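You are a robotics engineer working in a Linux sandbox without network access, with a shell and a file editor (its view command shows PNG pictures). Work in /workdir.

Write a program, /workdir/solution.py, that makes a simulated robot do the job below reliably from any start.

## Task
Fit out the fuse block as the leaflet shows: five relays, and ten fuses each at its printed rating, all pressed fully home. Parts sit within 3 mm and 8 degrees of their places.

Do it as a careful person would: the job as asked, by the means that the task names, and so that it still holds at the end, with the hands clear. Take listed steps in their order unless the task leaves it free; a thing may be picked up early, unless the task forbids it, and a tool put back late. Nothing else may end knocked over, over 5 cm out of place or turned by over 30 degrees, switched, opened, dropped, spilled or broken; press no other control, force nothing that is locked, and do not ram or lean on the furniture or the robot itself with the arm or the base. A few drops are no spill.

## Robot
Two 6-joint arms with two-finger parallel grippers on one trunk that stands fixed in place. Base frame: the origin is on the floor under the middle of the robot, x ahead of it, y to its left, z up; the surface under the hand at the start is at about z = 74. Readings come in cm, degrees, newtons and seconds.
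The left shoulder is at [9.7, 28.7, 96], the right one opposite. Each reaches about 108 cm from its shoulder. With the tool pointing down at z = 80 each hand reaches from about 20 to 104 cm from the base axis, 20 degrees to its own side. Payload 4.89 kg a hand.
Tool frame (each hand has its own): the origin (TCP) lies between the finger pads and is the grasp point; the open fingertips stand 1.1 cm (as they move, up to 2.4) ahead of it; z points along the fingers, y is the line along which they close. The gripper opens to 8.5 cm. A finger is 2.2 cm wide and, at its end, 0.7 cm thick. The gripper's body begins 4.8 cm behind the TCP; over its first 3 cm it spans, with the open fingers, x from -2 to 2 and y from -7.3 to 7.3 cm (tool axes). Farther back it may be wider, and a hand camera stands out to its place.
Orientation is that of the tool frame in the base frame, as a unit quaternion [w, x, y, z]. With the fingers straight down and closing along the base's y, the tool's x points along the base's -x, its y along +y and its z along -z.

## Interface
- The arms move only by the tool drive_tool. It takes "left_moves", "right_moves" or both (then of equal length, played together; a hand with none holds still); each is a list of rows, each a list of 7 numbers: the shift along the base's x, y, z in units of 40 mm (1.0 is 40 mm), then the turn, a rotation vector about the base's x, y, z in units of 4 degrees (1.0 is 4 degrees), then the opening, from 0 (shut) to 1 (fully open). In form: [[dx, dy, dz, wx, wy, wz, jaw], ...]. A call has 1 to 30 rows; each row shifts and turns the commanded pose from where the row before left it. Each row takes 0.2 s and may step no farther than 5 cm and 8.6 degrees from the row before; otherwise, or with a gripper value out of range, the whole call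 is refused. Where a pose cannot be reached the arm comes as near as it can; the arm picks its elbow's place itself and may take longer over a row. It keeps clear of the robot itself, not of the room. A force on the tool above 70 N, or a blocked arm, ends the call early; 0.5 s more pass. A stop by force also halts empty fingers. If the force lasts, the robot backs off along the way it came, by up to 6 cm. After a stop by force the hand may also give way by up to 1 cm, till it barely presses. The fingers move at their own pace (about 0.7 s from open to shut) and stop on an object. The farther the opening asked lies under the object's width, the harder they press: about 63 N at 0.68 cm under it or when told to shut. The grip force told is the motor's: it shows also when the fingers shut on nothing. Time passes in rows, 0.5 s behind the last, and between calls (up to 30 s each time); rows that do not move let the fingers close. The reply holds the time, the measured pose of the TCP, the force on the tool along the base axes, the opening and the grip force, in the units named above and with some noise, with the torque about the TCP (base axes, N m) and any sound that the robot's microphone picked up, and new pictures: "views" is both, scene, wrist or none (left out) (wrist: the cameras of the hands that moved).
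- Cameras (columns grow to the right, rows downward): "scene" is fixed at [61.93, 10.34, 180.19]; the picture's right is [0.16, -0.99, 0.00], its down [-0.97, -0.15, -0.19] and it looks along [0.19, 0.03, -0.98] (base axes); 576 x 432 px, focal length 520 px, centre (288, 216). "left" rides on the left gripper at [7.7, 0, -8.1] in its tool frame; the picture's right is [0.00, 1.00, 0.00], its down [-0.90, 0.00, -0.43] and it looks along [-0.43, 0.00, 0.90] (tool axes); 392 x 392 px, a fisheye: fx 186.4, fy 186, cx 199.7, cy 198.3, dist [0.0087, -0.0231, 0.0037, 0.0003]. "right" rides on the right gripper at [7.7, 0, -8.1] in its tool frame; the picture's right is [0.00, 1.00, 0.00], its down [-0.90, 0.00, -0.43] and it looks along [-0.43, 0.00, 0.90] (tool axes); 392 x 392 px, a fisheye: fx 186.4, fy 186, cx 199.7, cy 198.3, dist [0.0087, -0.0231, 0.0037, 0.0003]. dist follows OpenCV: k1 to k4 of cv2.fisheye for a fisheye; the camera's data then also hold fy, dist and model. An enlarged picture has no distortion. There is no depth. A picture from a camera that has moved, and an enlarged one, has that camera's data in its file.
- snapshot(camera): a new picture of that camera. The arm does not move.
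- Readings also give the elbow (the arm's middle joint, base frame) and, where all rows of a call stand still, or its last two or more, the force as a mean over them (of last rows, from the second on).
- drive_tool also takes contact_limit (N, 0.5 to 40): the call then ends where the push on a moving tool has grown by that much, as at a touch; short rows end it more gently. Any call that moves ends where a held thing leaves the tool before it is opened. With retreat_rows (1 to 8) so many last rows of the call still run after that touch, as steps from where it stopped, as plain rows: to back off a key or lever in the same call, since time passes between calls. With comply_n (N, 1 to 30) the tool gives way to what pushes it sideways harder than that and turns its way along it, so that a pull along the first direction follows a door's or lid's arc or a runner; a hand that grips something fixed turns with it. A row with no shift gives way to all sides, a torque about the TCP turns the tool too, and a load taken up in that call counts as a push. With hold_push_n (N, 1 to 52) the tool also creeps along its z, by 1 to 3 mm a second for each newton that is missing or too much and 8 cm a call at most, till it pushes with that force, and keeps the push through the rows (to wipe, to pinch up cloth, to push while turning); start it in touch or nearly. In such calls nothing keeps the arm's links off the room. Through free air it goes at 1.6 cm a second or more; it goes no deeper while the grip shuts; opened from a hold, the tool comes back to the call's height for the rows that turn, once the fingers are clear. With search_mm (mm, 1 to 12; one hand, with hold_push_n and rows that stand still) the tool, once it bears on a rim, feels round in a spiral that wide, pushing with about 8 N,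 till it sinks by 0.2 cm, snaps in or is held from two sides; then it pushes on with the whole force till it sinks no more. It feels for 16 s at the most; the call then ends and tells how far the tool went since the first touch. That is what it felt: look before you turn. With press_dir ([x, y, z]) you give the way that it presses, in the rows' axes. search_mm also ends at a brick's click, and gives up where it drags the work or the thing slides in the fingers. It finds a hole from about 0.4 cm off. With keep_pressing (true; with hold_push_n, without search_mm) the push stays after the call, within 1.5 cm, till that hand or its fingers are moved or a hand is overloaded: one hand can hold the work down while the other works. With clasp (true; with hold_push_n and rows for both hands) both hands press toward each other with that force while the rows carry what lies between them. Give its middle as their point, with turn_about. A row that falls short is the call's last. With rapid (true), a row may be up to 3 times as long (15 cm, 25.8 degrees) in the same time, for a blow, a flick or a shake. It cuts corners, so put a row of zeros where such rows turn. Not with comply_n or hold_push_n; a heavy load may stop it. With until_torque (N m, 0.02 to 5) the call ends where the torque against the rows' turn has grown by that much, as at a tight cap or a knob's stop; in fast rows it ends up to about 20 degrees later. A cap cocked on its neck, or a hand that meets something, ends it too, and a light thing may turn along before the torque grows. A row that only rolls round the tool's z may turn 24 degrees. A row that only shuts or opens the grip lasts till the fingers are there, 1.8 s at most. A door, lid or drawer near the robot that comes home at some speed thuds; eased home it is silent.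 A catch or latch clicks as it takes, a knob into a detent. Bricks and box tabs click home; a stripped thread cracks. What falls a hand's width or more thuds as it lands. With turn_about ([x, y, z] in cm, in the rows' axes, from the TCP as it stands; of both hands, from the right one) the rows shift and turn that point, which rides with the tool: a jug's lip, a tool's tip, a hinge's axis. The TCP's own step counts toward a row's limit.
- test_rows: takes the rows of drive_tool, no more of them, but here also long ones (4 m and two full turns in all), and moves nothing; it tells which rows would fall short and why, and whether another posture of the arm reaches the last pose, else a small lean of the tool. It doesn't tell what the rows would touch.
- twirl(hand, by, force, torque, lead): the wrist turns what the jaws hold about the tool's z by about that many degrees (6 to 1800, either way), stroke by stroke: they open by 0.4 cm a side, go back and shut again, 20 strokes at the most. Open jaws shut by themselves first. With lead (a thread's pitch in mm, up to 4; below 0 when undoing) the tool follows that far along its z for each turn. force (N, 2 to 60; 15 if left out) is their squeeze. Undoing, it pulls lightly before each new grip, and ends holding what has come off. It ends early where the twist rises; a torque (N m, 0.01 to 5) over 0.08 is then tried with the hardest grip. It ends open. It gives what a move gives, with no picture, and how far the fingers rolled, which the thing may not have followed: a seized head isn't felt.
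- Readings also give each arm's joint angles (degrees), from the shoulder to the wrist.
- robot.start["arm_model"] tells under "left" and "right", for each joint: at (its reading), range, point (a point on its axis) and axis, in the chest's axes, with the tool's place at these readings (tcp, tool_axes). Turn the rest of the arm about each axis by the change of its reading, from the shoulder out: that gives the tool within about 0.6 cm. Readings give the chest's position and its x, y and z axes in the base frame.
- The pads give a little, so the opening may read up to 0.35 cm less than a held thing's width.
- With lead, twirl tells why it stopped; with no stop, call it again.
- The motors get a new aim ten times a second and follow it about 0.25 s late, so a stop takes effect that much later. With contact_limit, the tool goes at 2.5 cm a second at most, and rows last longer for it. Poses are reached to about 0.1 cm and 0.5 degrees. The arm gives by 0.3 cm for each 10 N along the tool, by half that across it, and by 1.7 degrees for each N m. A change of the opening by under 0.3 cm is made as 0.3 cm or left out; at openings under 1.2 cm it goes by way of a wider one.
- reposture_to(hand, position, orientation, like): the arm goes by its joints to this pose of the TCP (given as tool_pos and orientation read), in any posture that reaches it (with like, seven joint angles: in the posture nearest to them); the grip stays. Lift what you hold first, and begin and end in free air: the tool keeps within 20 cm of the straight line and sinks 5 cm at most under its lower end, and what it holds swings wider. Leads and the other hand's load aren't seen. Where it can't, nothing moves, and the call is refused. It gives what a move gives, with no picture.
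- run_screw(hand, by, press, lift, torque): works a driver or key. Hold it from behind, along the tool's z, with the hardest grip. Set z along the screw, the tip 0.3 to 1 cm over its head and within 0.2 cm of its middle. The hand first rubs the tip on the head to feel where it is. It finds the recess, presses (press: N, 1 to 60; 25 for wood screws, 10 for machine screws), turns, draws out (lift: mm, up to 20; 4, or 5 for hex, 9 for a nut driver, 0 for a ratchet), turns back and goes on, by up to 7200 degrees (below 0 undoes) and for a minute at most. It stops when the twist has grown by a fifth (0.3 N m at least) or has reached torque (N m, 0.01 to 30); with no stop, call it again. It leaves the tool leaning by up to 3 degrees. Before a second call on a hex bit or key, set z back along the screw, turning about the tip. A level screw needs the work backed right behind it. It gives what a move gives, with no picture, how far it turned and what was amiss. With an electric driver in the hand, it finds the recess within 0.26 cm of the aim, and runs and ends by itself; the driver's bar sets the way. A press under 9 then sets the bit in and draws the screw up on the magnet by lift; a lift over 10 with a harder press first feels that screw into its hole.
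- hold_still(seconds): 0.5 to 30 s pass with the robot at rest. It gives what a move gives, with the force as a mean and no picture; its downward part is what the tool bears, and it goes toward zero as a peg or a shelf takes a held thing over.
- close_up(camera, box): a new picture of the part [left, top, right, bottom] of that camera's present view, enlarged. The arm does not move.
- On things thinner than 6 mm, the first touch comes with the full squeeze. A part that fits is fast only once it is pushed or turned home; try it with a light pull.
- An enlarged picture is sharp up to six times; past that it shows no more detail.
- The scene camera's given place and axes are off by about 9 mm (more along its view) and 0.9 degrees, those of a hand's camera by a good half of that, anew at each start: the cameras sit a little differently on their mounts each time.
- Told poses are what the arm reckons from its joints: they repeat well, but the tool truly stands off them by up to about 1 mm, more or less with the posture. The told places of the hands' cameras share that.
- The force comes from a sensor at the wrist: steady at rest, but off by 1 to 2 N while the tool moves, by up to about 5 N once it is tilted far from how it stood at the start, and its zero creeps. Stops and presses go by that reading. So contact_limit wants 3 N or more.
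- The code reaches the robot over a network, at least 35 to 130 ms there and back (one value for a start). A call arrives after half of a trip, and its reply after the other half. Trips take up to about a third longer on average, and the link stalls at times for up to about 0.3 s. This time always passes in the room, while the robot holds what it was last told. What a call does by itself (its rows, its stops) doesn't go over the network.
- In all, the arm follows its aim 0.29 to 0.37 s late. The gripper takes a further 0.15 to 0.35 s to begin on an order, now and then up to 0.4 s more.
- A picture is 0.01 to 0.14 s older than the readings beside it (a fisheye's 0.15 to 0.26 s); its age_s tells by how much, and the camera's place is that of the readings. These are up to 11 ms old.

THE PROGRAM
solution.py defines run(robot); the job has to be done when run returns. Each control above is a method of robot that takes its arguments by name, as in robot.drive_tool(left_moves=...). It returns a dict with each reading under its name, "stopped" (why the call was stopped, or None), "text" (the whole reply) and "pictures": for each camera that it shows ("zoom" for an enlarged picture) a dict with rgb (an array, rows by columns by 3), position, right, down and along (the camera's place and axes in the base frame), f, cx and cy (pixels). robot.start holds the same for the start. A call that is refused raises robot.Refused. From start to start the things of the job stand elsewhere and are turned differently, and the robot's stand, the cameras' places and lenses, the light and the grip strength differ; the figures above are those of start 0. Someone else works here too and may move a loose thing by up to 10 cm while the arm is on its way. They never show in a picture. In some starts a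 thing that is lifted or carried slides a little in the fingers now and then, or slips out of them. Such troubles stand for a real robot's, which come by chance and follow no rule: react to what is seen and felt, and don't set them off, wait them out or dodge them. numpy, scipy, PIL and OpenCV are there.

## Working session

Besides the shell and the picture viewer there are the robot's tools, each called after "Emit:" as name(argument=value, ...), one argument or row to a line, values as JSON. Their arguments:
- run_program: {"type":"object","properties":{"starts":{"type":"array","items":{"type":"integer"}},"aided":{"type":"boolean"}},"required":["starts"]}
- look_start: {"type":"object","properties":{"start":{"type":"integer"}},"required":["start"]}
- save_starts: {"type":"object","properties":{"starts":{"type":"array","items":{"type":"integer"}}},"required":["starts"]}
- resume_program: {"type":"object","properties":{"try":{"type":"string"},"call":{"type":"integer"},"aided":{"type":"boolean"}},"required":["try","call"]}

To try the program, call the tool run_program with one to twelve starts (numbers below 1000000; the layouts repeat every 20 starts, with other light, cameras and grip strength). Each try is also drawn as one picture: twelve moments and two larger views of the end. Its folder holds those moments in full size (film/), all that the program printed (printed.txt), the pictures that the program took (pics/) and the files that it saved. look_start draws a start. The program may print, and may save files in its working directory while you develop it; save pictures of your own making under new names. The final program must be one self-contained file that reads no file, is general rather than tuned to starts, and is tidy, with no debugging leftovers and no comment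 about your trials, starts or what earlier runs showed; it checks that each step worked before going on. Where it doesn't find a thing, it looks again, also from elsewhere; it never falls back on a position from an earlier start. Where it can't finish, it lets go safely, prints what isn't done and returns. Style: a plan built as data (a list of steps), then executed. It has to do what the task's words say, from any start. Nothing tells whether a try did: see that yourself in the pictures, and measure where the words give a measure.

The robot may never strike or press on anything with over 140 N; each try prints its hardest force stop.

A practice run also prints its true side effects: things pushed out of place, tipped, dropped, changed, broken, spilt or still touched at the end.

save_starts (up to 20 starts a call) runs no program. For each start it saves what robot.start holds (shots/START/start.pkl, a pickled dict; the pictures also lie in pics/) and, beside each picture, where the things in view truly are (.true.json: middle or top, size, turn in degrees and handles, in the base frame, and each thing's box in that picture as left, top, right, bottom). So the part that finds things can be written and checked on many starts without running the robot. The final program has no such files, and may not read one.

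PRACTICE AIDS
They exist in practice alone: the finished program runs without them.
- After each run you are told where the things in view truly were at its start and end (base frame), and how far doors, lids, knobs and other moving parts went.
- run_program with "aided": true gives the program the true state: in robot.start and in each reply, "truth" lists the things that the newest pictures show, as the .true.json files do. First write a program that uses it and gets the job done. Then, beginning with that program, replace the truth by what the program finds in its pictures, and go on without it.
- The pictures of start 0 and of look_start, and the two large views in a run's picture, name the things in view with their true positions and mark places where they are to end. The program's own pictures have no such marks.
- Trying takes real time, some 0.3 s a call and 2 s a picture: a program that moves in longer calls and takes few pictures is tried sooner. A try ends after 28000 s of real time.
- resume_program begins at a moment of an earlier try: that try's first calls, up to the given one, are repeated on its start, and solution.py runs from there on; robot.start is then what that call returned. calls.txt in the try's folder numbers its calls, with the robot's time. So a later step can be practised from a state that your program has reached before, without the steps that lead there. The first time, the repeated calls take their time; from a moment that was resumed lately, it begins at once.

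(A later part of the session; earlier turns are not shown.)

```bash
cd /workdir/src; cat stock.py planner.py
```

```text
from bench import *  # build: drop

# ---------------------------------------------------------------- the loose parts

# Each rack's hand, its places, the kinds that it takes, and the turns that they may have there.
RACKS = {"holder": ("left", HOLDER_SLOTS, [kind for kind in KINDS if KINDS[kind][0] is FUSE], (0,)),
         "tray": ("right", TRAY_POCKETS, [kind for kind in KINDS if KINDS[kind][0] is not FUSE], range(0, 90, 10))}

# Places to look down on, in the block's frame: round the fixtures, and farther out.
LOOKOUTS = [(x, side * y) for side in (1, -1) for x, y in ((9, 37), (7, 15), (-13, 14), (-13, 37))]
FAR_LOOKOUTS = [(-24, 0), (7, 0)] + [(x, side * y) for side in (1, -1) for x, y in ((-3, 24), (-25, 24), (-18, 54), (4, 54), (21, 36))]
WORK_AREA = (-40, -66), (27, 66)


def attitudes(tilts, yaws, rolls):
    return [rot(EZ, yaw) @ rot(EX, tilt) @ rot(EZ, roll) for tilt, yaw, roll in itertools.product(tilts, yaws, rolls)]


# The ways in which each shape rests on a level surface, and those in which it may lean on something.
RESTING = {FUSE: attitudes([90], range(0, 360, 10), [0, 90]) + attitudes([0, 180], range(0, 180, 10), [0]),
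           CUBE: attitudes([90], range(0, 360, 10), [0]) + attitudes([0], range(0, 90, 10), [0]),
           CAN: attitudes([90], range(0, 360, 10), [0]) + attitudes([0], [0], [0])}
OVERTURNED = {CUBE: attitudes([180], range(0, 90, 10), [0]), CAN: attitudes([180], [0], [0])}
LEANING = {shape: attitudes(range(18, 170, 18), range(0, 360, 15), rolls)
           for shape, rolls in ((FUSE, (0, 18, 40, 65, 90, -65, -40, -18)), (CUBE, (0, 18, 36, 54, 72)), (CAN, [0]))}

# How far a part's pose may be off, along (cm) and about (degrees) x, y and z.
LOOSE, SQUARE = (0.3, 0.3, 0.3, 7, 7, 7), (0.3, 0.3, 0.06, 1.5, 1.5, 6)
RACKED, SEATED = (0.15, 0.15, 0.05, 2, 2, 4), (0.04, 0.04, 0.3, 1, 1, 2)
POOR_MERIT, FAIR_MERIT, GOOD_MERIT = 1.2, 1.8, 2.15
FULL_MERIT = {FUSE: 3.2, CUBE: 3.3, CAN: 2.7}


class Stock(Bench):
    """Finds the parts and keeps track of them."""

    def loose(self, kind=None):
        return [part for part in self.parts if part.rest != "block" and kind in (None, part.kind)]

    def boxes_near(self, point, skip=None):
        return [box for part in self.parts if part is not skip and np.linalg.norm(part.middle - point) < 9 for box in part.boxes()]

    def rack_places(self, rack):
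        return [self.fixture(rack) @ pose(p=(x, y, 0)) for x, y in RACKS[rack][1]]

    def taken(self, place, skip=None):
        return any(part is not skip and np.linalg.norm(part.T[:3, 3] - place[:3, 3]) < 1.2 for part in self.parts)

    def supports(self, point):
        """The heights of what a part near a point may rest on."""
        boxes = self.fixture_boxes() + [part.boxes()[0] for part in self.parts if part.rest == "block"]
        tops = np.array([box.corners()[:, 2].max() for box in boxes])
        apart = Clutter(self.top, boxes).distance(np.array([np.r_[point[:2], top - 0.1] for top in tops])).diagonal()
        heights = [self.top]
        for top in np.sort(tops[apart < 1.5]):
            if top > heights[-1] + 0.9:
                heights.append(top)
        return heights

    def squared(self, shape, T):
        """Where a part rests, and its pose without the tilt and height that only a picture's errors give it."""
        middle, k = apply(T, shape.middle), np.abs(T[2, :3]).argmax()
        R = swung(T, middle, T[:3, k] * np.sign(T[2, k]), EZ)[:3, :3]
        if shape is CAN and k < 2:
            R = swung(T, middle, T[:3, 2], unit(T[:3, 2] * (1, 1, 0)))[:3, :3]
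        for rack in RACKS:
            for place in self.rack_places(rack):
                if T[2, 2] > 0.99 and np.linalg.norm(T[:3, 3] - place[:3, 3]) < 0.6:
                    return rack, pose(R, (*(middle - R @ shape.middle)[:2], place[2, 3]))
        ideal = shape.resting(R, np.r_[middle[:2], self.top])
        off, angle = gap(ideal @ pose(p=shape.middle), T @ pose(p=shape.middle))
        room, _ = Clutter(self.top, self.fixture_boxes()).room(ideal[None], shape.boxes(np.eye(4)))
        if off < 0.45 and angle < 7 and room[0] > -0.1:
            return "bench", ideal
        return "askew", shifted(T, max(0.0, self.top - apply(T, shape.corners)[:, 2].min()) * EZ)

    def best_match(self, hand, view, guesses, radius, spread):
        """The merit, pose and kind of the part that fits best, from each kind's guessed poses."""
        fixtures = self.fixture_boxes()
        results = [(*match(view, hand.wood, kind, poses, radius, spread, fixtures, self.boxes_near(poses[0][:3, 3])), kind)
                   for kind, poses in guesses]
        return sorted(results, key=lambda result: -result[0])

    def enter(self, view, merit, T, kind):
        """Notes a part if it fits its picture well, and tells whether it did."""
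        self.note("identify", view, kind, merit, T)  # build: drop
        if merit > GOOD_MERIT - 0.3 * (kind == "70 A fuse"):
            self.parts.append(Part(kind, *self.squared(KINDS[kind][0], T)[::-1]))
            return True
        return False

    def read_rack(self, rack):
        """Notes anew what stands in a rack."""
        side, _, kinds, yaws = RACKS[rack]
        hand, frame = self.hands[side], self.fixture(rack)
        self.look_from(hand, frame[:3, 3], 26)
        view = hand.close_up(frame[:3, 3], 9.5)
        self.parts = [part for part in self.parts if part.rest != rack]
        for place in sorted(self.rack_places(rack), key=lambda place: np.linalg.norm(place[:3, 3] - view.eye)):
            self.enter(view, *self.best_match(hand, view, [(kind, turned(place, yaws)) for kind in kinds], 0.35, RACKED)[0])

    def identify(self, hand, view, point):
        """Notes the part that a picture shows near a point, however it lies; tells whether there is one."""
        heights = self.supports(point)

        def guesses(kind, turns, middle, levels):
            shape, sight = KINDS[kind][0], middle - view.eye
            poses = [shape.resting(R, np.r_[middle[:2], height]) for R in turns[shape] for height in levels]
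            return kind, [shifted(T, sight * (1, 1, 0) * (apply(T, shape.middle)[2] - middle[2]) / sight[2]) for T in poses]

        results = self.best_match(hand, view, [guesses(kind, RESTING, point, heights) for kind in KINDS], 2.8, LOOSE)
        merit, T, kind = results[0]
        if kind in LABELS and T[2, 2] > 0.9 and not read_label(view, kind, T)[1]:
            results[0] = merit - LABEL_MERIT, T, kind
            results += self.best_match(hand, view, [guesses(other, OVERTURNED, point, heights) for other in LABELS], 2.8, LOOSE)
        if POOR_MERIT < merit < FULL_MERIT[KINDS[kind][0]]:
            for rival, T, kind in results[:2]:
                shape = KINDS[kind][0]
                level = min(heights, key=lambda height: abs(height - apply(T, shape.corners)[:, 2].min()))
                if rival > merit - 0.6:
                    results += self.best_match(hand, view, [guesses(kind, LEANING, apply(T, shape.middle), [level])], 1.3, LOOSE)
        return self.enter(view, *max(results, key=lambda result: result[0]))

    def examine(self, point):
        hand = self.nearer_hand(point)
        self.look_from(hand, point, 21)
        return self.identify(hand, hand.close_up(point, 5.8), point)

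    def spots(self, hand, view, point):
        """Where a picture shows something that isn't accounted for. Forgets the parts that it shows gone."""
        step, plane = 0.1, pose(p=(*point[:2], self.top + 0.6))
        flat = view.square_on(plane, 22, step)
        shown = flat.free(self.leaflet_boxes(), 8)
        bare, maps = shown & flat.free(self.fixture_boxes(), 4), looks(flat, hand.wood)
        strange = (shown & (maps["colour"] > 0)) | (bare & (maps["wood"] < 0))
        for part in self.loose():
            solid = bare & flat.cover([apply(part.T, corners) for corners in part.shape.body])
            if solid.sum() * step ** 2 > 4 and strange[solid].mean() < 0.15:
                self.parts.remove(part)
        strange &= flat.free([box for part in self.parts for box in part.boxes()], 4)
        strange = cv2.morphologyEx(strange.astype(np.uint8), cv2.MORPH_OPEN, np.ones((4, 4), np.uint8))
        _, _, stats, middles = cv2.connectedComponentsWithStats(cv2.morphologyEx(strange, cv2.MORPH_CLOSE, np.ones((7, 7), np.uint8)))
        areas, spots = stats[1:, cv2.CC_STAT_AREA] * step ** 2, flat.on_plane(middles[1:], plane[:3, 3])
        places = apply(inv(self.block), spots)[:, :2]
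        return list(spots[(areas > 0.5) & (areas < 45) & (places > WORK_AREA[0]).all(1) & (places < WORK_AREA[1]).all(1)])

    def scan(self, point):
        """Looks over the bench round a place, and notes the parts that lie there."""
        hand, point = self.nearer_hand(point), np.r_[point[:2], self.top]
        self.look_from(hand, point, 37)
        view, barren = hand.close_up(point, 18), []
        for _ in range(14):
            spots = [spot for spot in self.spots(hand, view, point) if all(np.linalg.norm(spot - old) > 1.0 for old in barren)]
            if not _: self.note("spots", view, spots)  # build: drop
            if not spots:
                return
            spot = min(spots, key=lambda spot: np.linalg.norm(spot - point))
            barren.append(spot)
            with contextlib.suppress(Trouble):
                if self.examine(spot):
                    barren.pop()

    def nearer_hand(self, point):
        """The hand on that side of the block; near the middle, the one that is at work."""
        across = point[1] - self.block[1, 3]
        return self.working if abs(across) < 4 else self.hands["left" if across > 0 else "right"]
from stock import *  # build: drop

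# ---------------------------------------------------------------- choosing grips and resting places

# The ways to pinch each shape: the axis to close along, the width, the height of the middle of the pads' patch, and a cost.
PINCHES = {FUSE: [(EY, 0.89, 2.03, 0), (EX, 2.92, 2.03, 1.5), (EX, 2.92, 1.2, 3), (EX, 2.92, 0.5, 6), (EZ, 3.43, 0.44, 8)],
           CUBE: [(EX, 2.8, 1.5, 0), (EY, 2.8, 1.5, 0), (EZ, 3.7, 0.75, 3)],
           CAN: [(rot(EZ, yaw) @ EX, 2.92, 1.75, 0) for yaw in range(0, 180, 15)] + [(EZ, 4.3, 1.05, 3)]}
SINKS = {0.9: 0.0, 0.6: 0.6, 0.34: 1.5, 0.1: 3.0, 0.01: 5.0}
MARGINS = (1.3, 0.9, 0.55)
HOVER = 4.0
MOVE_COST = 3.0

# The most that the tool may lean (degrees) at each kind of place, and the lean that costs one point.
LEANS = {"pick": (62, 30), "block": (36, 12), "holder": (50, 22), "tray": (50, 25), "bench": (62, 30)}

Transfer = collections.namedtuple("Transfer", "hand width opening tool grip target rest")


def pad_point(R, sink, width):
    """The middle of the pad's level cross-section at a height over its lowest corner, in the tool's frame."""
    sine, cosine = abs(R[2, 0]) + 1e-9, abs(R[2, 2])
    across = min(PAD_HALF_WIDTH, sink / sine / 2)
    return np.array([np.copysign(PAD_HALF_WIDTH - across, -R[2, 0]), 0, fingertip(width) - (sink - across * sine) / cosine])


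def grasps(T, axis, width, height):
    """Tool poses for one pinch of a part at T, the same in the frame of the part as the fingers set it, and their costs."""
    patch, closing = apply(T, height * EZ), T[:3, :3] @ axis
    if abs(closing[2]) < 0.2:
        T, closing = swung(T, patch, closing, unit(closing * (1, 1, 0))), unit(closing * (1, 1, 0))
    tools, costs = [], []
    for y, lean in itertools.product((closing, -closing), range(-60, 61, 5)):
        z = rot(y, lean) @ unit(y * y[2] - EZ)
        R = np.c_[np.cross(y, z), y, z]
        for sink, cost in SINKS.items():
            tools.append(pose(R, patch - R @ pad_point(R, sink, width)))
            costs.append(cost + 2 * max(0.0, -R[2, 0]))
    return np.array(tools), inv(T) @ np.array(tools), np.array(costs)


def posture_cost(arm, tools, rest):
    """How awkward each tool pose is for the arm (infinite if out of reach), and the joint angles."""
    most, usual = LEANS[rest]
    lean = np.degrees(np.arccos(np.clip(-tools[:, 2, 2], -1, 1)))
    q, spare = arm.ik(tools)
    lifted, spare_lifted = arm.ik(pose(p=(HOVER + 1.5) * EZ) @ tools)
    spare, bend = np.minimum(spare, spare_lifted), np.minimum(q[:, 2], lifted[:, 2])
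    cost = (lean / usual) ** 2 + np.maximum(0, 30 - bend) / 6 + np.maximum(0, 14 - spare) / 4
    return np.where((lean < most) & (spare > 4) & (bend > 15), cost, np.inf), q


def crowding_cost(clutter, arm, tools, boxes):
    """How tight it is round the hand at each tool pose; infinite where it doesn't fit."""
    _, room, low = clutter.admits(arm, tools, boxes)
    cost, fits = np.full(len(tools), np.inf), (room > 0.05) & (low > 0.05)
    if fits.any():
        _, beside, _ = clutter.admits(arm, pose(p=0.4 * EZ) @ tools[fits], boxes)
        cost[fits] = np.where(beside > 0, 0.2 / (room[fits] + 0.1) + 1.2 / (np.abs(beside) + 0.1), np.inf)
    return cost


class Planner(Stock):
    """Works out how to bring a part to its seat: at once, or after standing it up, or after laying it down in the open."""

    def __init__(self, robot):
        super().__init__(robot)
        self.mishaps = []

    def shunning_cost(self, tools):
        """Grows with each mishap at a tool pose much like these, so that another way is tried."""
        cost = np.zeros(len(tools))
        for T in self.mishaps:
            alike = np.einsum("nij,ij->n", tools[:, :3, :3], T[:3, :3]) > 1 + 2 * np.cos(np.radians(25))
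            cost += 3 * (alike & (np.linalg.norm(tools[:, :3, 3] - T[:3, 3], axis=1) < 2))
        return cost

    def picks(self, hand, part, T):
        """The grasps that this hand can make, as arrays: width, opening, tool pose, grip, joint angles, cost."""
        clutter, found = self.clutter(hand, [part]), []
        for axis, width, height, price in PINCHES[part.shape]:
            rise = abs(T[2, :3] @ axis)
            if rise > (0.6 if part.rest == "askew" and T is part.T else 0.2):
                continue
            tools, grips, costs = grasps(T, axis, width, height)
            awkward, q = posture_cost(hand.arm, tools, "pick")
            usable = np.isfinite(awkward)
            if usable.any():
                tight = np.array([crowding_cost(clutter, hand.arm, tools[usable], gripper_boxes(width + margin, width))
                                  + 1 / (margin / 2 + 0.1) for margin in MARGINS])
                costs = price + 4 * rise + costs[usable] + awkward[usable] + tight.min(0) + self.shunning_cost(tools[usable])
                columns = np.full(len(costs), width), width + np.array(MARGINS)[tight.argmin(0)], tools[usable], grips[usable], q[usable], costs
                found.append([column[np.isfinite(costs)] for column in columns])
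        return [np.concatenate(column) for column in zip(*found)]

    def transfers(self, part, T, targets, like=None):
        """Ways to bring a part from T to the targets (pose, kind of place, cost), the best first and one per target."""
        found, places = [], np.array([target[0] for target in targets])
        for hand in self.hands.values() if like is None else [like.hand]:
            picks = self.picks(hand, part, T) if targets else []
            if not picks or not len(picks[0]):
                continue
            widths, openings, tools, grips, q, costs = picks
            if like is not None:
                costs = costs + [min(2.0, gap(tool, like.tool)[1] / 10) for tool in tools]
            rests = np.array([target[1] for target in targets])
            i, j = np.nonzero(grips[:, :3, 2] @ places[:, 2, :3].T < -0.45)
            ends = places[j] @ grips[i]
            total = costs[i] + np.array([target[2] for target in targets])[j] + self.shunning_cost(ends)
            for rest in set(rests[j]):
                these = rests[j] == rest
                awkward, q_end = posture_cost(hand.arm, ends[these], rest)
                total[these] += awkward + 0.004 * np.abs(q_end - q[i[these]]).max(1)
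            order, clutter, fitting = np.argsort(total)[:np.isfinite(total).sum()], self.clutter(hand, [part]), 0
            for first in range(0, min(len(order), 6000), 600):
                batch = order[first:first + 600]
                for width in set(widths[i[batch]]):
                    these = batch[widths[i[batch]] == width]
                    total[these] += crowding_cost(clutter, hand.arm, ends[these], gripper_boxes(width + MARGINS[-1], width))
                for k in batch[np.isfinite(total[batch])]:
                    transfer = Transfer(hand, widths[i[k]], openings[i[k]], tools[i[k]], grips[i[k]], *targets[j[k]][:2])
                    found.append((total[k] + (hand is not self.working), j[k], transfer))
                    fitting += 1
                if fitting > 100:
                    break
        best = {}
        for cost, j, transfer in sorted(found, key=lambda entry: entry[0]):
            best.setdefault(j, (cost, transfer))
        return list(best.values())

    def open_spots(self, part, T):
        """Places on the bench in front of the fixtures with nothing else near, and what it costs to carry a part there."""
        points = apply(self.block, [(x, y, -BLOCK_HEIGHT) for x in (-14, -19, -24, -29) for y in range(-35, 36, 7)])
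        boxes = self.fixture_boxes() + [box for other in self.parts if other is not part for box in other.boxes()]
        clear = Clutter(self.top, boxes).distance(points).min(1)
        costs = np.linalg.norm(points - T[:3, 3], axis=1) / 15 + np.maximum(0, 9 - clear) / 2
        return [(points[k], costs[k]) for k in np.argsort(costs) if clear[k] > 5][:10]

    def targets(self, part, T, seat, moves):
        """Where a part may go when so many moves are left."""
        shape = part.shape
        if moves == 1:
            return [(place, "block", 0) for place in turned(seat, (0, 180) if shape is FUSE else (0,))]
        if moves == 3:
            turns = [rot(EZ, yaw) @ LYING @ rot(EZ, roll) for yaw in range(0, 360, 15) for roll in range(0, 360, 180 if shape is FUSE else 90)]
            return [(shape.resting(R, point), "bench", cost) for point, cost in self.open_spots(part, T) for R in turns]
        rack = {FUSE: "holder", CAN: "tray"}.get(shape)
        yaws = range(0, 360, 180 if shape is FUSE else 15)
        free = [place for place in self.rack_places(rack) if not self.taken(place, part)] if rack else []
        targets = [(target, rack, 0) for place in free for target in turned(place, yaws)]
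        if shape is not FUSE:
            targets += [(shape.resting(rot(EZ, yaw), point), "bench", cost + 8 * (shape is CAN))
                        for point, cost in self.open_spots(part, T) for yaw in yaws]
        return targets

    def way(self, part, T, seat, moves):
        """The cost and the first transfer of a way to the seat in just so many moves, or None."""
        for cost, transfer in self.transfers(part, T, self.targets(part, T, seat, moves))[:6]:
            rest = self.way(part, transfer.target, seat, moves - 1) if moves > 1 else (0,)
            if rest is not None:
                return cost + rest[0], transfer
        return None

    def touch(self, part, shift):
        """A hand, and the tool pose in which its shut fingertips bear on top of a part and have room for a shift."""
        body = apply(part.T, np.concatenate(part.shape.body))
        top = np.r_[(body.max(0) + body.min(0))[:2] / 2, body[:, 2].max()]
        turns = [rot(EZ, yaw) @ rot(EY, lean) @ DOWN for yaw in range(0, 360, 15) for lean in range(-35, 36, 7)]
        tools, found = np.array([pose(R, top - R @ pad_point(R, 0.01, 0)) for R in turns]), []
        for hand in self.hands.values():
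            cost = self.shunning_cost(tools) + (hand is not self.working) + 0.01 * np.abs(hand.arm.ik(tools)[0] - hand.joints).max(1)
            for ends in (tools, pose(p=shift) @ tools):
                cost += posture_cost(hand.arm, ends, "block")[0] + crowding_cost(self.clutter(hand, [part]), hand.arm, ends, gripper_boxes(0))
            found.append((cost.min(), hand, tools[cost.argmin()]))
        cost, hand, tool = min(found, key=lambda entry: entry[0])
        if not np.isfinite(cost):
            raise Trouble(f"the fingertips can't get at the {part.kind}")
        return hand, tool

    def way_out(self, part):
        """The level shift that takes a part farthest from all that is round it."""
        shifts = np.array([rot(EZ, yaw) @ EX for yaw in range(0, 360, 15)]) * 5.0
        ways = apply(part.T, part.shape.corners[::4])[None, None] + shifts[:, None, None] * np.array([0.2, 0.5, 1])[:, None, None]
        clear = self.clutter(self.working, [part]).distance(ways).min((2, 3))
        return shifts[(clear + 10 * np.minimum(clear, 0)).sum(1).argmax()]

    def next_transfer(self, part, seat):
        """The cost of the best way to the seat and its first transfer; None if there is no way."""
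        fewest, ways = 1 if part.upright else 3 if part.rest == "askew" else 2, []
        for moves in [*range(fewest, 4), *range(fewest - 1, 1, -1)]:
            way = self.way(part, part.T, seat, moves)
            if way is not None:
                ways.append((way[0] + MOVE_COST * moves, way[1]))
            if ways and min(cost for cost, _ in ways) < (MOVE_COST + 7) * (moves + 1):
                break
        return min(ways, key=lambda way: way[0], default=None)
```

```bash
cd /workdir/src; cat moves.py job.py
```

```text
from planner import *  # build: drop

# ---------------------------------------------------------------- taking parts up and setting them down

MOST_PUSH = 56.0

# Heights (cm) over its place: under these a part rests in it, or has its pins in the block's slots, or is home.
RESTING_HEIGHT = {"holder": 0.85, "tray": 0.8, "bench": 0.45}
ENTERED_HEIGHT = {FUSE: 0.82, CUBE: 0.97, CAN: 0.97}
HOME_HEIGHT = 0.17

# Where to try next (cm, in the part's frame) when its pins meet a rim.
FEELERS = [(0, 0), (0, 0.17), (0, 0), (0, -0.17), (0.2, 0), (-0.2, 0), (0, 0.33), (0, -0.33)]

# How far a part's pose in the fingers may be off (cm, degrees): just gripped, in the base's axes; later, in the tool's.
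GRIPPED, GRIPPED_ASKEW = (0.15, 0.15, 0.05, 1.2, 1.2, 1.2), (0.2, 0.2, 0.2, 4, 4, 4)
UNMOVED, SLID = (0.03, 0.02, 0.03, 0.2, 0.5, 0.2), (0.4, 0.02, 0.4, 0.2, 6, 0.2)


def follow(view, shape, held, agreement, lead):
    """The pose of a shape in the fingers and how well it fits: the given ones, unless another fits better by a lead."""
    results = [(agreement + lead, agreement, held)]
    if agreement + lead < 0.92:
        middle = apply(held, shape.middle)
        sight = unit((middle - view.eye) * (1, 0, 1))
        flat = view.square_on(pose(view.T[:3, :3] * (1, -1, -1), middle), 4.4, 0.03)
        guesses = [pose(rot(EY, angle), middle + depth * sight) @ pose(p=-middle) @ held
                   for angle in range(-30, 31, 6) for depth in (-0.5, 0, 0.5, 1, 1.5)]
        for _, T in search(flat, shape, guesses, 2.2)[:4]:
            T = shifted(T, (middle - apply(T, shape.middle))[1] * EY)
            for reach in (0.12, 0.05):
                T, agreement = fit_pose(view, shape, T, SLID, reach=reach)
            results.append((agreement, agreement, T))
    _, agreement, T = max(results, key=lambda result: result[0])
    return T, agreement


class Mover(Planner):
    """Carries out transfers, and checks each move by sight and touch."""

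    def relook(self, hand, part):
        """From close above a part: sets its pose right, with a relay's turn from its label."""
        view = hand.close_up(part.middle, 3.6)
        spread = {"askew": LOOSE, "bench": SQUARE}.get(part.rest, RACKED)
        merit, T = match(view, hand.wood, part.kind, [part.T], 0.5, spread, self.fixture_boxes(), self.boxes_near(part.middle, part))
        self.note("relook", view, part.kind, merit, T, part.T)  # build: drop
        if merit < FAIR_MERIT:
            raise Trouble(f"the {part.kind} is no longer where it was")
        part.rest, part.T = self.squared(part.shape, T)
        if part.upright and part.kind in LABELS:
            part.T, sure = read_label(view, part.kind, part.T)
            if not sure:
                raise Trouble(f"the {part.kind}'s label can't be read")

    def approach(self, part, seat, transfer):
        """Brings a hand over the part, till what it sees there agrees with the transfer; returns the transfer."""
        for _ in range(4):
            hand, before, over = transfer.hand, part.T, shifted(transfer.tool, HOVER * EZ)
            self.attempted = transfer.tool
            self.take_turn(hand)
            hand.opening = transfer.opening
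            self.travel(hand, over)
            hand.settle(over)
            self.relook(hand, part)
            off, angle = gap(before, part.T)
            again = self.transfers(part, part.T, [(transfer.target, transfer.rest, 0)], transfer) if off < 0.8 and angle < 12 else []
            way = again[0] if again else self.next_transfer(part, seat)
            if way is None:
                raise Trouble(f"there is no way to grip the {part.kind}")
            last, transfer = transfer, way[1]
            off, angle = gap(last.tool, transfer.tool)
            if transfer.hand is hand and off < 1.5 and angle < 14:
                return transfer
        raise Trouble(f"the {part.kind} looks different each time")

    def take(self, part, transfer):
        hand, near = transfer.hand, shifted(transfer.tool, 0.6 * EZ)
        if abs(hand.width - transfer.opening) > 0.2:
            hand.grip(transfer.opening)
        hand.settle(shifted(transfer.tool, HOVER * EZ))
        if not hand.line(near, step=0.4, contact_limit=5):
            raise Trouble(f"the fingers met something over the {part.kind}")
        hand.line(transfer.tool, step=0.15, still=1, contact_limit=5)
        if gap(hand.measured, transfer.tool)[0] > 0.3:
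            raise Trouble(f"the fingers met something beside the {part.kind}")
        held = inv(hand.measured) @ transfer.tool @ inv(transfer.grip)
        hand.grip(0)
        self.note("grip", None, transfer.width, hand.width, hand.force)  # build: drop
        endwise = abs(held[1, 2]) > 0.9
        pinched = [corners for corners in (part.shape.corners, np.concatenate(part.shape.body))[:1 + endwise]
                   if -0.4 < hand.width - (np.ptp(corners[:, 2]) if endwise else transfer.width) < 0.25]
        if not pinched:
            raise Trouble(f"the fingers didn't close on the {part.kind}")
        middle = (pinched[0].max(0) + pinched[0].min(0)) / 2
        hand.part, hand.held = part, shifted(held, -apply(held, middle)[1] * EY)
        self.parts.remove(part)
        view, spread = hand.load_view(), GRIPPED_ASKEW if part.rest == "askew" or endwise else GRIPPED
        upright = pose(hand.measured[:3, :3].T, apply(hand.held, part.shape.middle))
        hand.held, agreement = follow(view, part.shape, *fit_pose(view, part.shape, hand.held, spread, frame=upright), 0.35)
        self.note("gripped", view, part.kind, agreement, held, hand.held)  # build: drop
        hand.outline = traced(view, part.shape, hand.held)
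        hand.rise(HOVER)
        self.check_grip(hand)

    def check_grip(self, hand):
        if hand.width < 0.4:
            raise Trouble(f"the {hand.part.kind} slipped out of the fingers")

    def locate_load(self, hand):
        """Looks whether the part has slid in the fingers, and if so, to where."""
        self.check_grip(hand)
        view = hand.load_view()
        held, agreement = follow(view, hand.outline, *fit_pose(view, hand.outline, hand.held, UNMOVED, reach=0.06), 0.06)
        self.note("load", view, hand.part.kind, agreement, hand.held, held)  # build: drop
        if agreement < 0.55:
            raise Trouble(f"the {hand.part.kind} has slid far in the fingers")
        hand.held = held

    def locate_seat(self, hand, seat):
        """The seat's pose as the hand's camera sees it from here, which takes out the arm's own error."""
        eye = (hand.measured @ hand.mount)[:3, 3]
        view = hand.close_up(seat[:3, 3] + 1.5 * unit((eye - seat[:3, 3]) * (1, 1, 0)), 6.5)
        blinds = [box.moved(hand.measured) for box in hand.load] + [box for part in self.parts for box in part.boxes()]
        for _, block in search(view.square_on(seat, 9, 0.04), self.block_shape, [self.block], 0.4, blinds=blinds):
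            block, agreement = fit_pose(view, self.block_shape, block, (0.1, 0.1, 0.15, 0.2, 0.2, 0.3), blinds, 0.1, seat)
            seen = block @ inv(self.block) @ seat
            self.note("seat", view, agreement, seen[:3, 3] - seat[:3, 3], block)  # build: drop
            if agreement > 0.6 and gap(seen, seat)[0] < 0.4:
                return pose(seat[:3, :3], seen[:3, 3])
        return seat

    def lower(self, transfer, depth, feeler):
        """Lowers the part onto its target, offset by a feeler. Returns the target as it was seen, and the height over it."""
        hand, target, rest = transfer.hand, transfer.target, transfer.rest
        hand.settle(shifted(target, (depth + 1.6) * EZ) @ inv(hand.held))
        self.locate_load(hand)
        place = self.locate_seat(hand, target) if rest == "block" else target
        tool = place @ pose(p=(*feeler, 0)) @ inv(hand.held)
        off, angle = gap(inv(hand.held), transfer.grip)
        _, room, low = self.clutter(hand).admits(hand.arm, [tool], gripper_boxes(hand.width))
        if rest != "bench" and off > 1.2 or angle > 25 or min(room[0], low[0]) < -0.15:
            raise Trouble(f"the {hand.part.kind} sits badly in the fingers")
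        hand.settle(shifted(tool, (depth + 0.5) * EZ))
        hand.line(shifted(tool, -0.3 * EZ), step=0.15, still=1, contact_limit=11 if rest == "block" else 3.5)
        self.check_grip(hand)
        self.note("lower", None, rest, feeler, hand.measured[2, 3] - tool[2, 3], hand.force, hand.heard)  # build: drop
        return place, hand.measured[2, 3] - tool[2, 3]

    def press(self, hand, floor):
        """Pushes straight down, harder step by step, till there is a snap or the tool is down to a floor. Tells of the snap."""
        while "snap" not in hand.heard and hand.force[2] < MOST_PUSH and hand.measured[2, 3] > floor:
            if hand.aim[2, 3] < hand.measured[2, 3] - 4 or not hand.line(shifted(hand.aim, -0.4 * EZ), step=0.2, slack=5):
                break
        snapped = "snap" in hand.heard
        self.note("press", None, hand.measured[2, 3] - floor - 0.4, hand.force, hand.heard)  # build: drop
        hand.line(shifted(hand.aim, hand.measured[:3, 3] - hand.aim[:3, 3]), step=0.8, slack=5)
        return snapped

    def set_in(self, transfer):
        """Brings the part to rest at its target; in the block, presses it in. Returns how far it still stands out."""
        hand, highest = transfer.hand, 0.0
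        depth = 0.0 if transfer.rest == "bench" else -hand.part.shape.corners[:, 2].min()
        self.attempted = transfer.target @ transfer.grip
        self.travel(hand, shifted(transfer.target, (depth + 1.6) * EZ) @ inv(hand.held))
        for feeler in FEELERS:
            place, height = self.lower(transfer, depth, feeler)
            highest = max(highest, height)
            if transfer.rest != "block":
                if height < RESTING_HEIGHT[transfer.rest]:
                    return 0.0
            elif height < ENTERED_HEIGHT[hand.part.shape] + 0.15 * (height < highest - 0.2):
                if self.press(hand, hand.measured[2, 3] - height - 0.4):
                    return 0.0
                self.locate_load(hand)
                proud = (hand.measured @ hand.held)[2, 3] - place[2, 3]
                if proud < max(HOME_HEIGHT, height - 0.2):
                    return max(proud, 0.0)
            hand.rise(depth + 0.5)
        raise Trouble(f"the {hand.part.kind} doesn't go into its place")

    def set_fingertips(self, part, shift):
        """Sets a hand's shut fingertips down on a part, and returns that hand."""
        hand, self.attempted = self.touch(part, shift)
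        self.take_turn(hand)
        hand.grip(0)
        self.travel(hand, shifted(self.attempted, 1.5 * EZ))
        hand.settle(shifted(self.attempted, 1.5 * EZ))
        if hand.line(shifted(self.attempted, -1.2 * EZ), step=0.2, contact_limit=4):
            hand.rise(HOVER)
            raise Trouble(f"the fingertips didn't meet the {part.kind}")
        return hand

    def push_home(self, part, seat):
        """Presses on top of a part that stands out of its seat."""
        proud = part.T[2, 3] - seat[2, 3]
        hand = self.set_fingertips(part, -proud * EZ)
        self.press(hand, hand.measured[2, 3] - proud - 0.4)
        hand.rise(HOVER)
        part.T = shifted(part.T, -proud * EZ)

    def draw_out(self, part):
        """Slides a part that can't be gripped where it lies toward the open bench."""
        shift = self.way_out(part)
        hand = self.set_fingertips(part, shift)
        hand.line(shifted(hand.aim, shift), step=0.4, slack=5, hold_push_n=6, press_dir=[0, 0, -1])
        self.note("info", None, "DRAW", part.kind, shift.round(1), hand.force, hand.stopped)  # build: drop
        hand.aim = hand.measured
        hand.rise(HOVER)

    def release(self, hand):
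        """Opens as far as there is room, and lifts the hand clear."""
        clutter, hand.part = self.clutter(hand), None
        roomy = [margin for margin in MARGINS if clutter.room(hand.measured[None], gripper_boxes(hand.width + margin, hand.width))[0][0] > 0.15]
        hand.grip(hand.width + max(roomy, default=MARGINS[-1]))
        hand.rise(HOVER)

    def lay_down(self, hand):
        """Lowers what the hand holds onto the open bench, however it hangs, and lets go."""
        hand.rise(2.5)
        T = hand.measured @ hand.held
        tools = np.array([hand.part.shape.resting(rot(EZ, yaw) @ T[:3, :3], point) @ inv(hand.held)
                          for point, _ in self.open_spots(hand.part, T) for yaw in range(0, 360, 20)])
        awkward, q = posture_cost(hand.arm, tools, "bench")
        tool = tools[np.argmin(awkward + 0.02 * np.abs(q - hand.joints).max(1))]
        self.travel(hand, shifted(tool, 3.0 * EZ))
        hand.line(shifted(tool, -1.0 * EZ), step=0.2, contact_limit=4)
        self.release(hand)

    def carry_out(self, part, seat, transfer):
        transfer = self.approach(part, seat, transfer)
        self.note("transfer", None, part.kind, part.rest, transfer)  # build: drop
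        self.take(part, transfer)
        proud = self.set_in(transfer)
        part.rest, part.T = transfer.rest, shifted(transfer.target, proud * EZ)
        self.release(transfer.hand)
        self.parts.append(part)
        if proud:
            self.push_home(part, seat)
from moves import *  # build: drop

# ---------------------------------------------------------------- the job

# What the leaflet shows, from left to right.
RELAYS = list(zip(("black relay", "blue relay", "flasher", "grey relay", "black relay"), RELAY_SEATS))
FUSES = list(zip((f"{amperes} A fuse" for amperes in (30, 50, 20, 60, 40, 20, 30, 40, 60, 50)), FUSE_SEATS))


class Job(Mover):
    def __init__(self, robot):
        super().__init__(robot)
        self.attempted = None
        self.lost = collections.Counter()
        self.confirmed = []

    def seat_pose(self, seat):
        return self.block @ pose(p=(*seat, 0))

    def seated(self, kind, seat):
        """The part that is home in a seat, or None."""
        here = [part for part in self.parts if part.rest == "block" and gap(part.T, self.seat_pose(seat))[0] < 1.5]
        return here[0] if here and here[0].kind == kind else None

    def missing(self):
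        return collections.Counter(kind for kind, _ in RELAYS + FUSES) - collections.Counter(part.kind for part in self.parts)

    def survey(self):
        for rack in ("holder", "tray"):
            self.read_rack(rack)
            for x, y in LOOKOUTS:
                if (y > 0) == (rack == "holder"):
                    with contextlib.suppress(Trouble):
                        self.scan(apply(self.block, (x, y, 0)))
        self.hunt(self.block[:3, 3])
        self.note("survey", None)  # build: drop

    def searches(self, point):
        """The looks to take for a part last known at a point: round it, then ever farther off, then closely at the fixtures."""
        def away(other):
            return np.linalg.norm((other - point)[:2])

        racks = sorted(RACKS, key=lambda rack: away(self.fixture(rack)[:3, 3]))
        lookouts = sorted(apply(self.block, [(x, y, 0) for x, y in LOOKOUTS + FAR_LOOKOUTS]), key=away)
        tops = sorted((apply(self.fixture(name), (x, y, 1.0)) for name, _, _, (long, wide), _ in FIXTURE_SIZES
                       for x in np.linspace(-0.65, 0.65, int(long / 2)) * long for y in np.linspace(-1, 1, int(wide / 2)) * wide), key=away)
        stages = [(self.read_rack, [rack for rack in racks if away(self.fixture(rack)[:3, 3]) < 10]),
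                  (self.scan, [point] + lookouts[:2]), (self.examine, tops[:3]),
                  (self.scan, lookouts[2:]), (self.read_rack, racks), (self.examine, tops[3:])]
        return [(look, place) for look, places in stages for place in places]

    def hunt(self, point):
        """Looks till all parts are accounted for; those that aren't found count as lost."""
        for look, place in self.searches(point):
            if not self.missing() - self.lost:
                return
            with contextlib.suppress(Trouble):
                look(place)
        self.lost = self.missing()

    def free_hand(self, hand):
        """Gets a hand empty and clear of things, whatever it was doing."""
        if hand.part is not None and hand.width > 0.4:
            with contextlib.suppress(Trouble):
                return self.lay_down(hand)
        if hand.part is not None and hand.width > 0.4:
            hand.line(shifted(hand.aim, -12 * EZ), step=0.3, contact_limit=4)
        hand.part = None
        if hand.opening < hand.width:
            self.release(hand)
        else:
            hand.rise(2.0)

    def find_again(self, part):
        """Forgets where a part was, and looks for it."""
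        if part in self.parts:
            self.parts.remove(part)
        self.hunt(part.middle)

    def recover(self, part):
        """After a move went wrong: frees the hand, and finds out where the part is now."""
        hand = self.working
        self.mishaps.append(self.attempted)
        carried = hand.part is not None
        self.free_hand(hand)
        if carried:
            part.T = hand.measured @ hand.held
        if part.rest != "block":
            self.find_again(part)

    def choose(self, places):
        """The part to move next, its seat and the transfer. Parts on the block come first, then those that stand ready."""
        def stage(part):
            on_block = (np.abs(apply(inv(self.block), part.middle)[:2]) < FIXTURE_SIZES[0][2]).all()
            return 0 if on_block else 1 if part.upright else 3 if part.rest == "askew" else 2

        def stubborn(part):
            return part.rest not in RACKS and sum(np.linalg.norm(T[:3, 3] - part.middle) < 3.5 for T in self.mishaps) > 3

        for rank, (kind, seat) in itertools.product(range(4), places):
            parts = [part for part in self.loose(kind) if stage(part) == rank and not stubborn(part)]
            ways = [(self.next_transfer(part, self.seat_pose(seat)), part) for part in parts]
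            ways = [(*way, part) for way, part in ways if way is not None]
            if ways:
                cost, transfer, part = min(ways, key=lambda way: way[0])
                self.note("info", None, "  cost", round(cost, 1))  # build: drop
                return part, self.seat_pose(seat), transfer
        return None

    def fill(self, places):
        """Brings a part of the right kind home in each of the places."""
        for turn in range(3 * len(places) + 12):
            empty = [place for place in places if not self.seated(*place)]
            choice = self.choose(empty)
            stuck = [part for kind, _ in empty for part in self.loose(kind) if part.rest not in RACKS]
            if choice is None and not stuck:
                if empty: self.note("trouble", None, f"no way for {empty}, missing {self.missing()}")  # build: drop
                return
            part = stuck[turn % len(stuck)] if choice is None else choice[0]
            try:
                if choice is None:
                    self.draw_out(part)
                    self.find_again(part)
                else:
                    self.carry_out(*choice)
            except Trouble as trouble:
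                self.note("trouble", None, trouble)  # build: drop
                self.recover(part)

    def measure_seated(self, part, seat):
        """Looks at a seated part from the side. Returns how far it stands out, or None if it isn't there."""
        hand = self.nearer_hand(part.middle)
        self.look_from(hand, part.middle, 19, unit((0.75, 0, -1)))
        seen = self.locate_seat(hand, pose(part.T[:3, :3], seat[:3, 3]))
        view, guesses = hand.close_up(part.middle, 3.8), [shifted(seen, height * EZ) for height in (0, 0.4, 0.8, 1.2)]
        merit, T = match(view, hand.wood, part.kind, guesses, 0.1, SEATED, self.fixture_boxes(), self.boxes_near(part.middle, part))
        self.note("inspect", view, part.kind, merit, T, seen)  # build: drop
        part.T[2, 3] = seat[2, 3] + max(0.0, T[2, 3] - seen[2, 3])
        return T[2, 3] - seen[2, 3] if merit > FAIR_MERIT else None

    def inspect(self, places):
        """Checks that each part is home, and pushes one that isn't; if that doesn't help, it counts as loose again."""
        for kind, seat in places:
            part = self.seated(kind, seat)
            if part is None or part in self.confirmed:
                continue
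            proud = self.measure_seated(part, self.seat_pose(seat))
            if proud is not None and proud > HOME_HEIGHT:
                self.push_home(part, self.seat_pose(seat))
                proud = self.measure_seated(part, self.seat_pose(seat))
            if proud is None:
                self.find_again(part)
            elif proud > HOME_HEIGHT + 0.08:
                part.rest = "askew"
            else:
                self.confirmed.append(part)

    def search_again(self):
        """Gives up no part as lost before it has been looked for once more."""
        self.lost.clear()
        self.hunt(self.block[:3, 3])

    def withdraw(self):
        for hand in self.hands.values():
            if hand.part is not None:
                self.free_hand(hand)
        for hand in self.hands.values():
            with contextlib.suppress(Trouble):
                self.park(hand)


def build_plan():
    """The steps in their order; each is the name of one of Job's methods, and its arguments."""
    get_ready = [("find_block",), ("place_block", "right"), ("find_leaflet", "right"), ("calibrate_both",), ("find_leaflet", "left"), ("survey",)]
    fit_out = [("fill", RELAYS), ("fill", FUSES[:5]), ("fill", FUSES[5:]), ("inspect", RELAYS + FUSES)]
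    make_good = [("search_again",), ("fill", RELAYS + FUSES), ("inspect", RELAYS + FUSES)]
    return get_ready + fit_out + 2 * make_good


def run(robot):
    job = Job(robot)
    try:
        for name, *arguments in build_plan():
            for _ in range(3):
                try:
                    getattr(job, name)(*arguments)
                    break
                except Trouble as trouble:
                    print(f"{name}: {trouble}")
            else:
                break
    finally:
        job.withdraw()
    undone = [f"{kind} in place {i + 1}" for row in (RELAYS, FUSES) for i, (kind, seat) in enumerate(row)
              if job.seated(kind, seat) not in job.confirmed]
    print("Not done: " + ", ".join(undone) if undone else "All five relays and ten fuses are home.")
```

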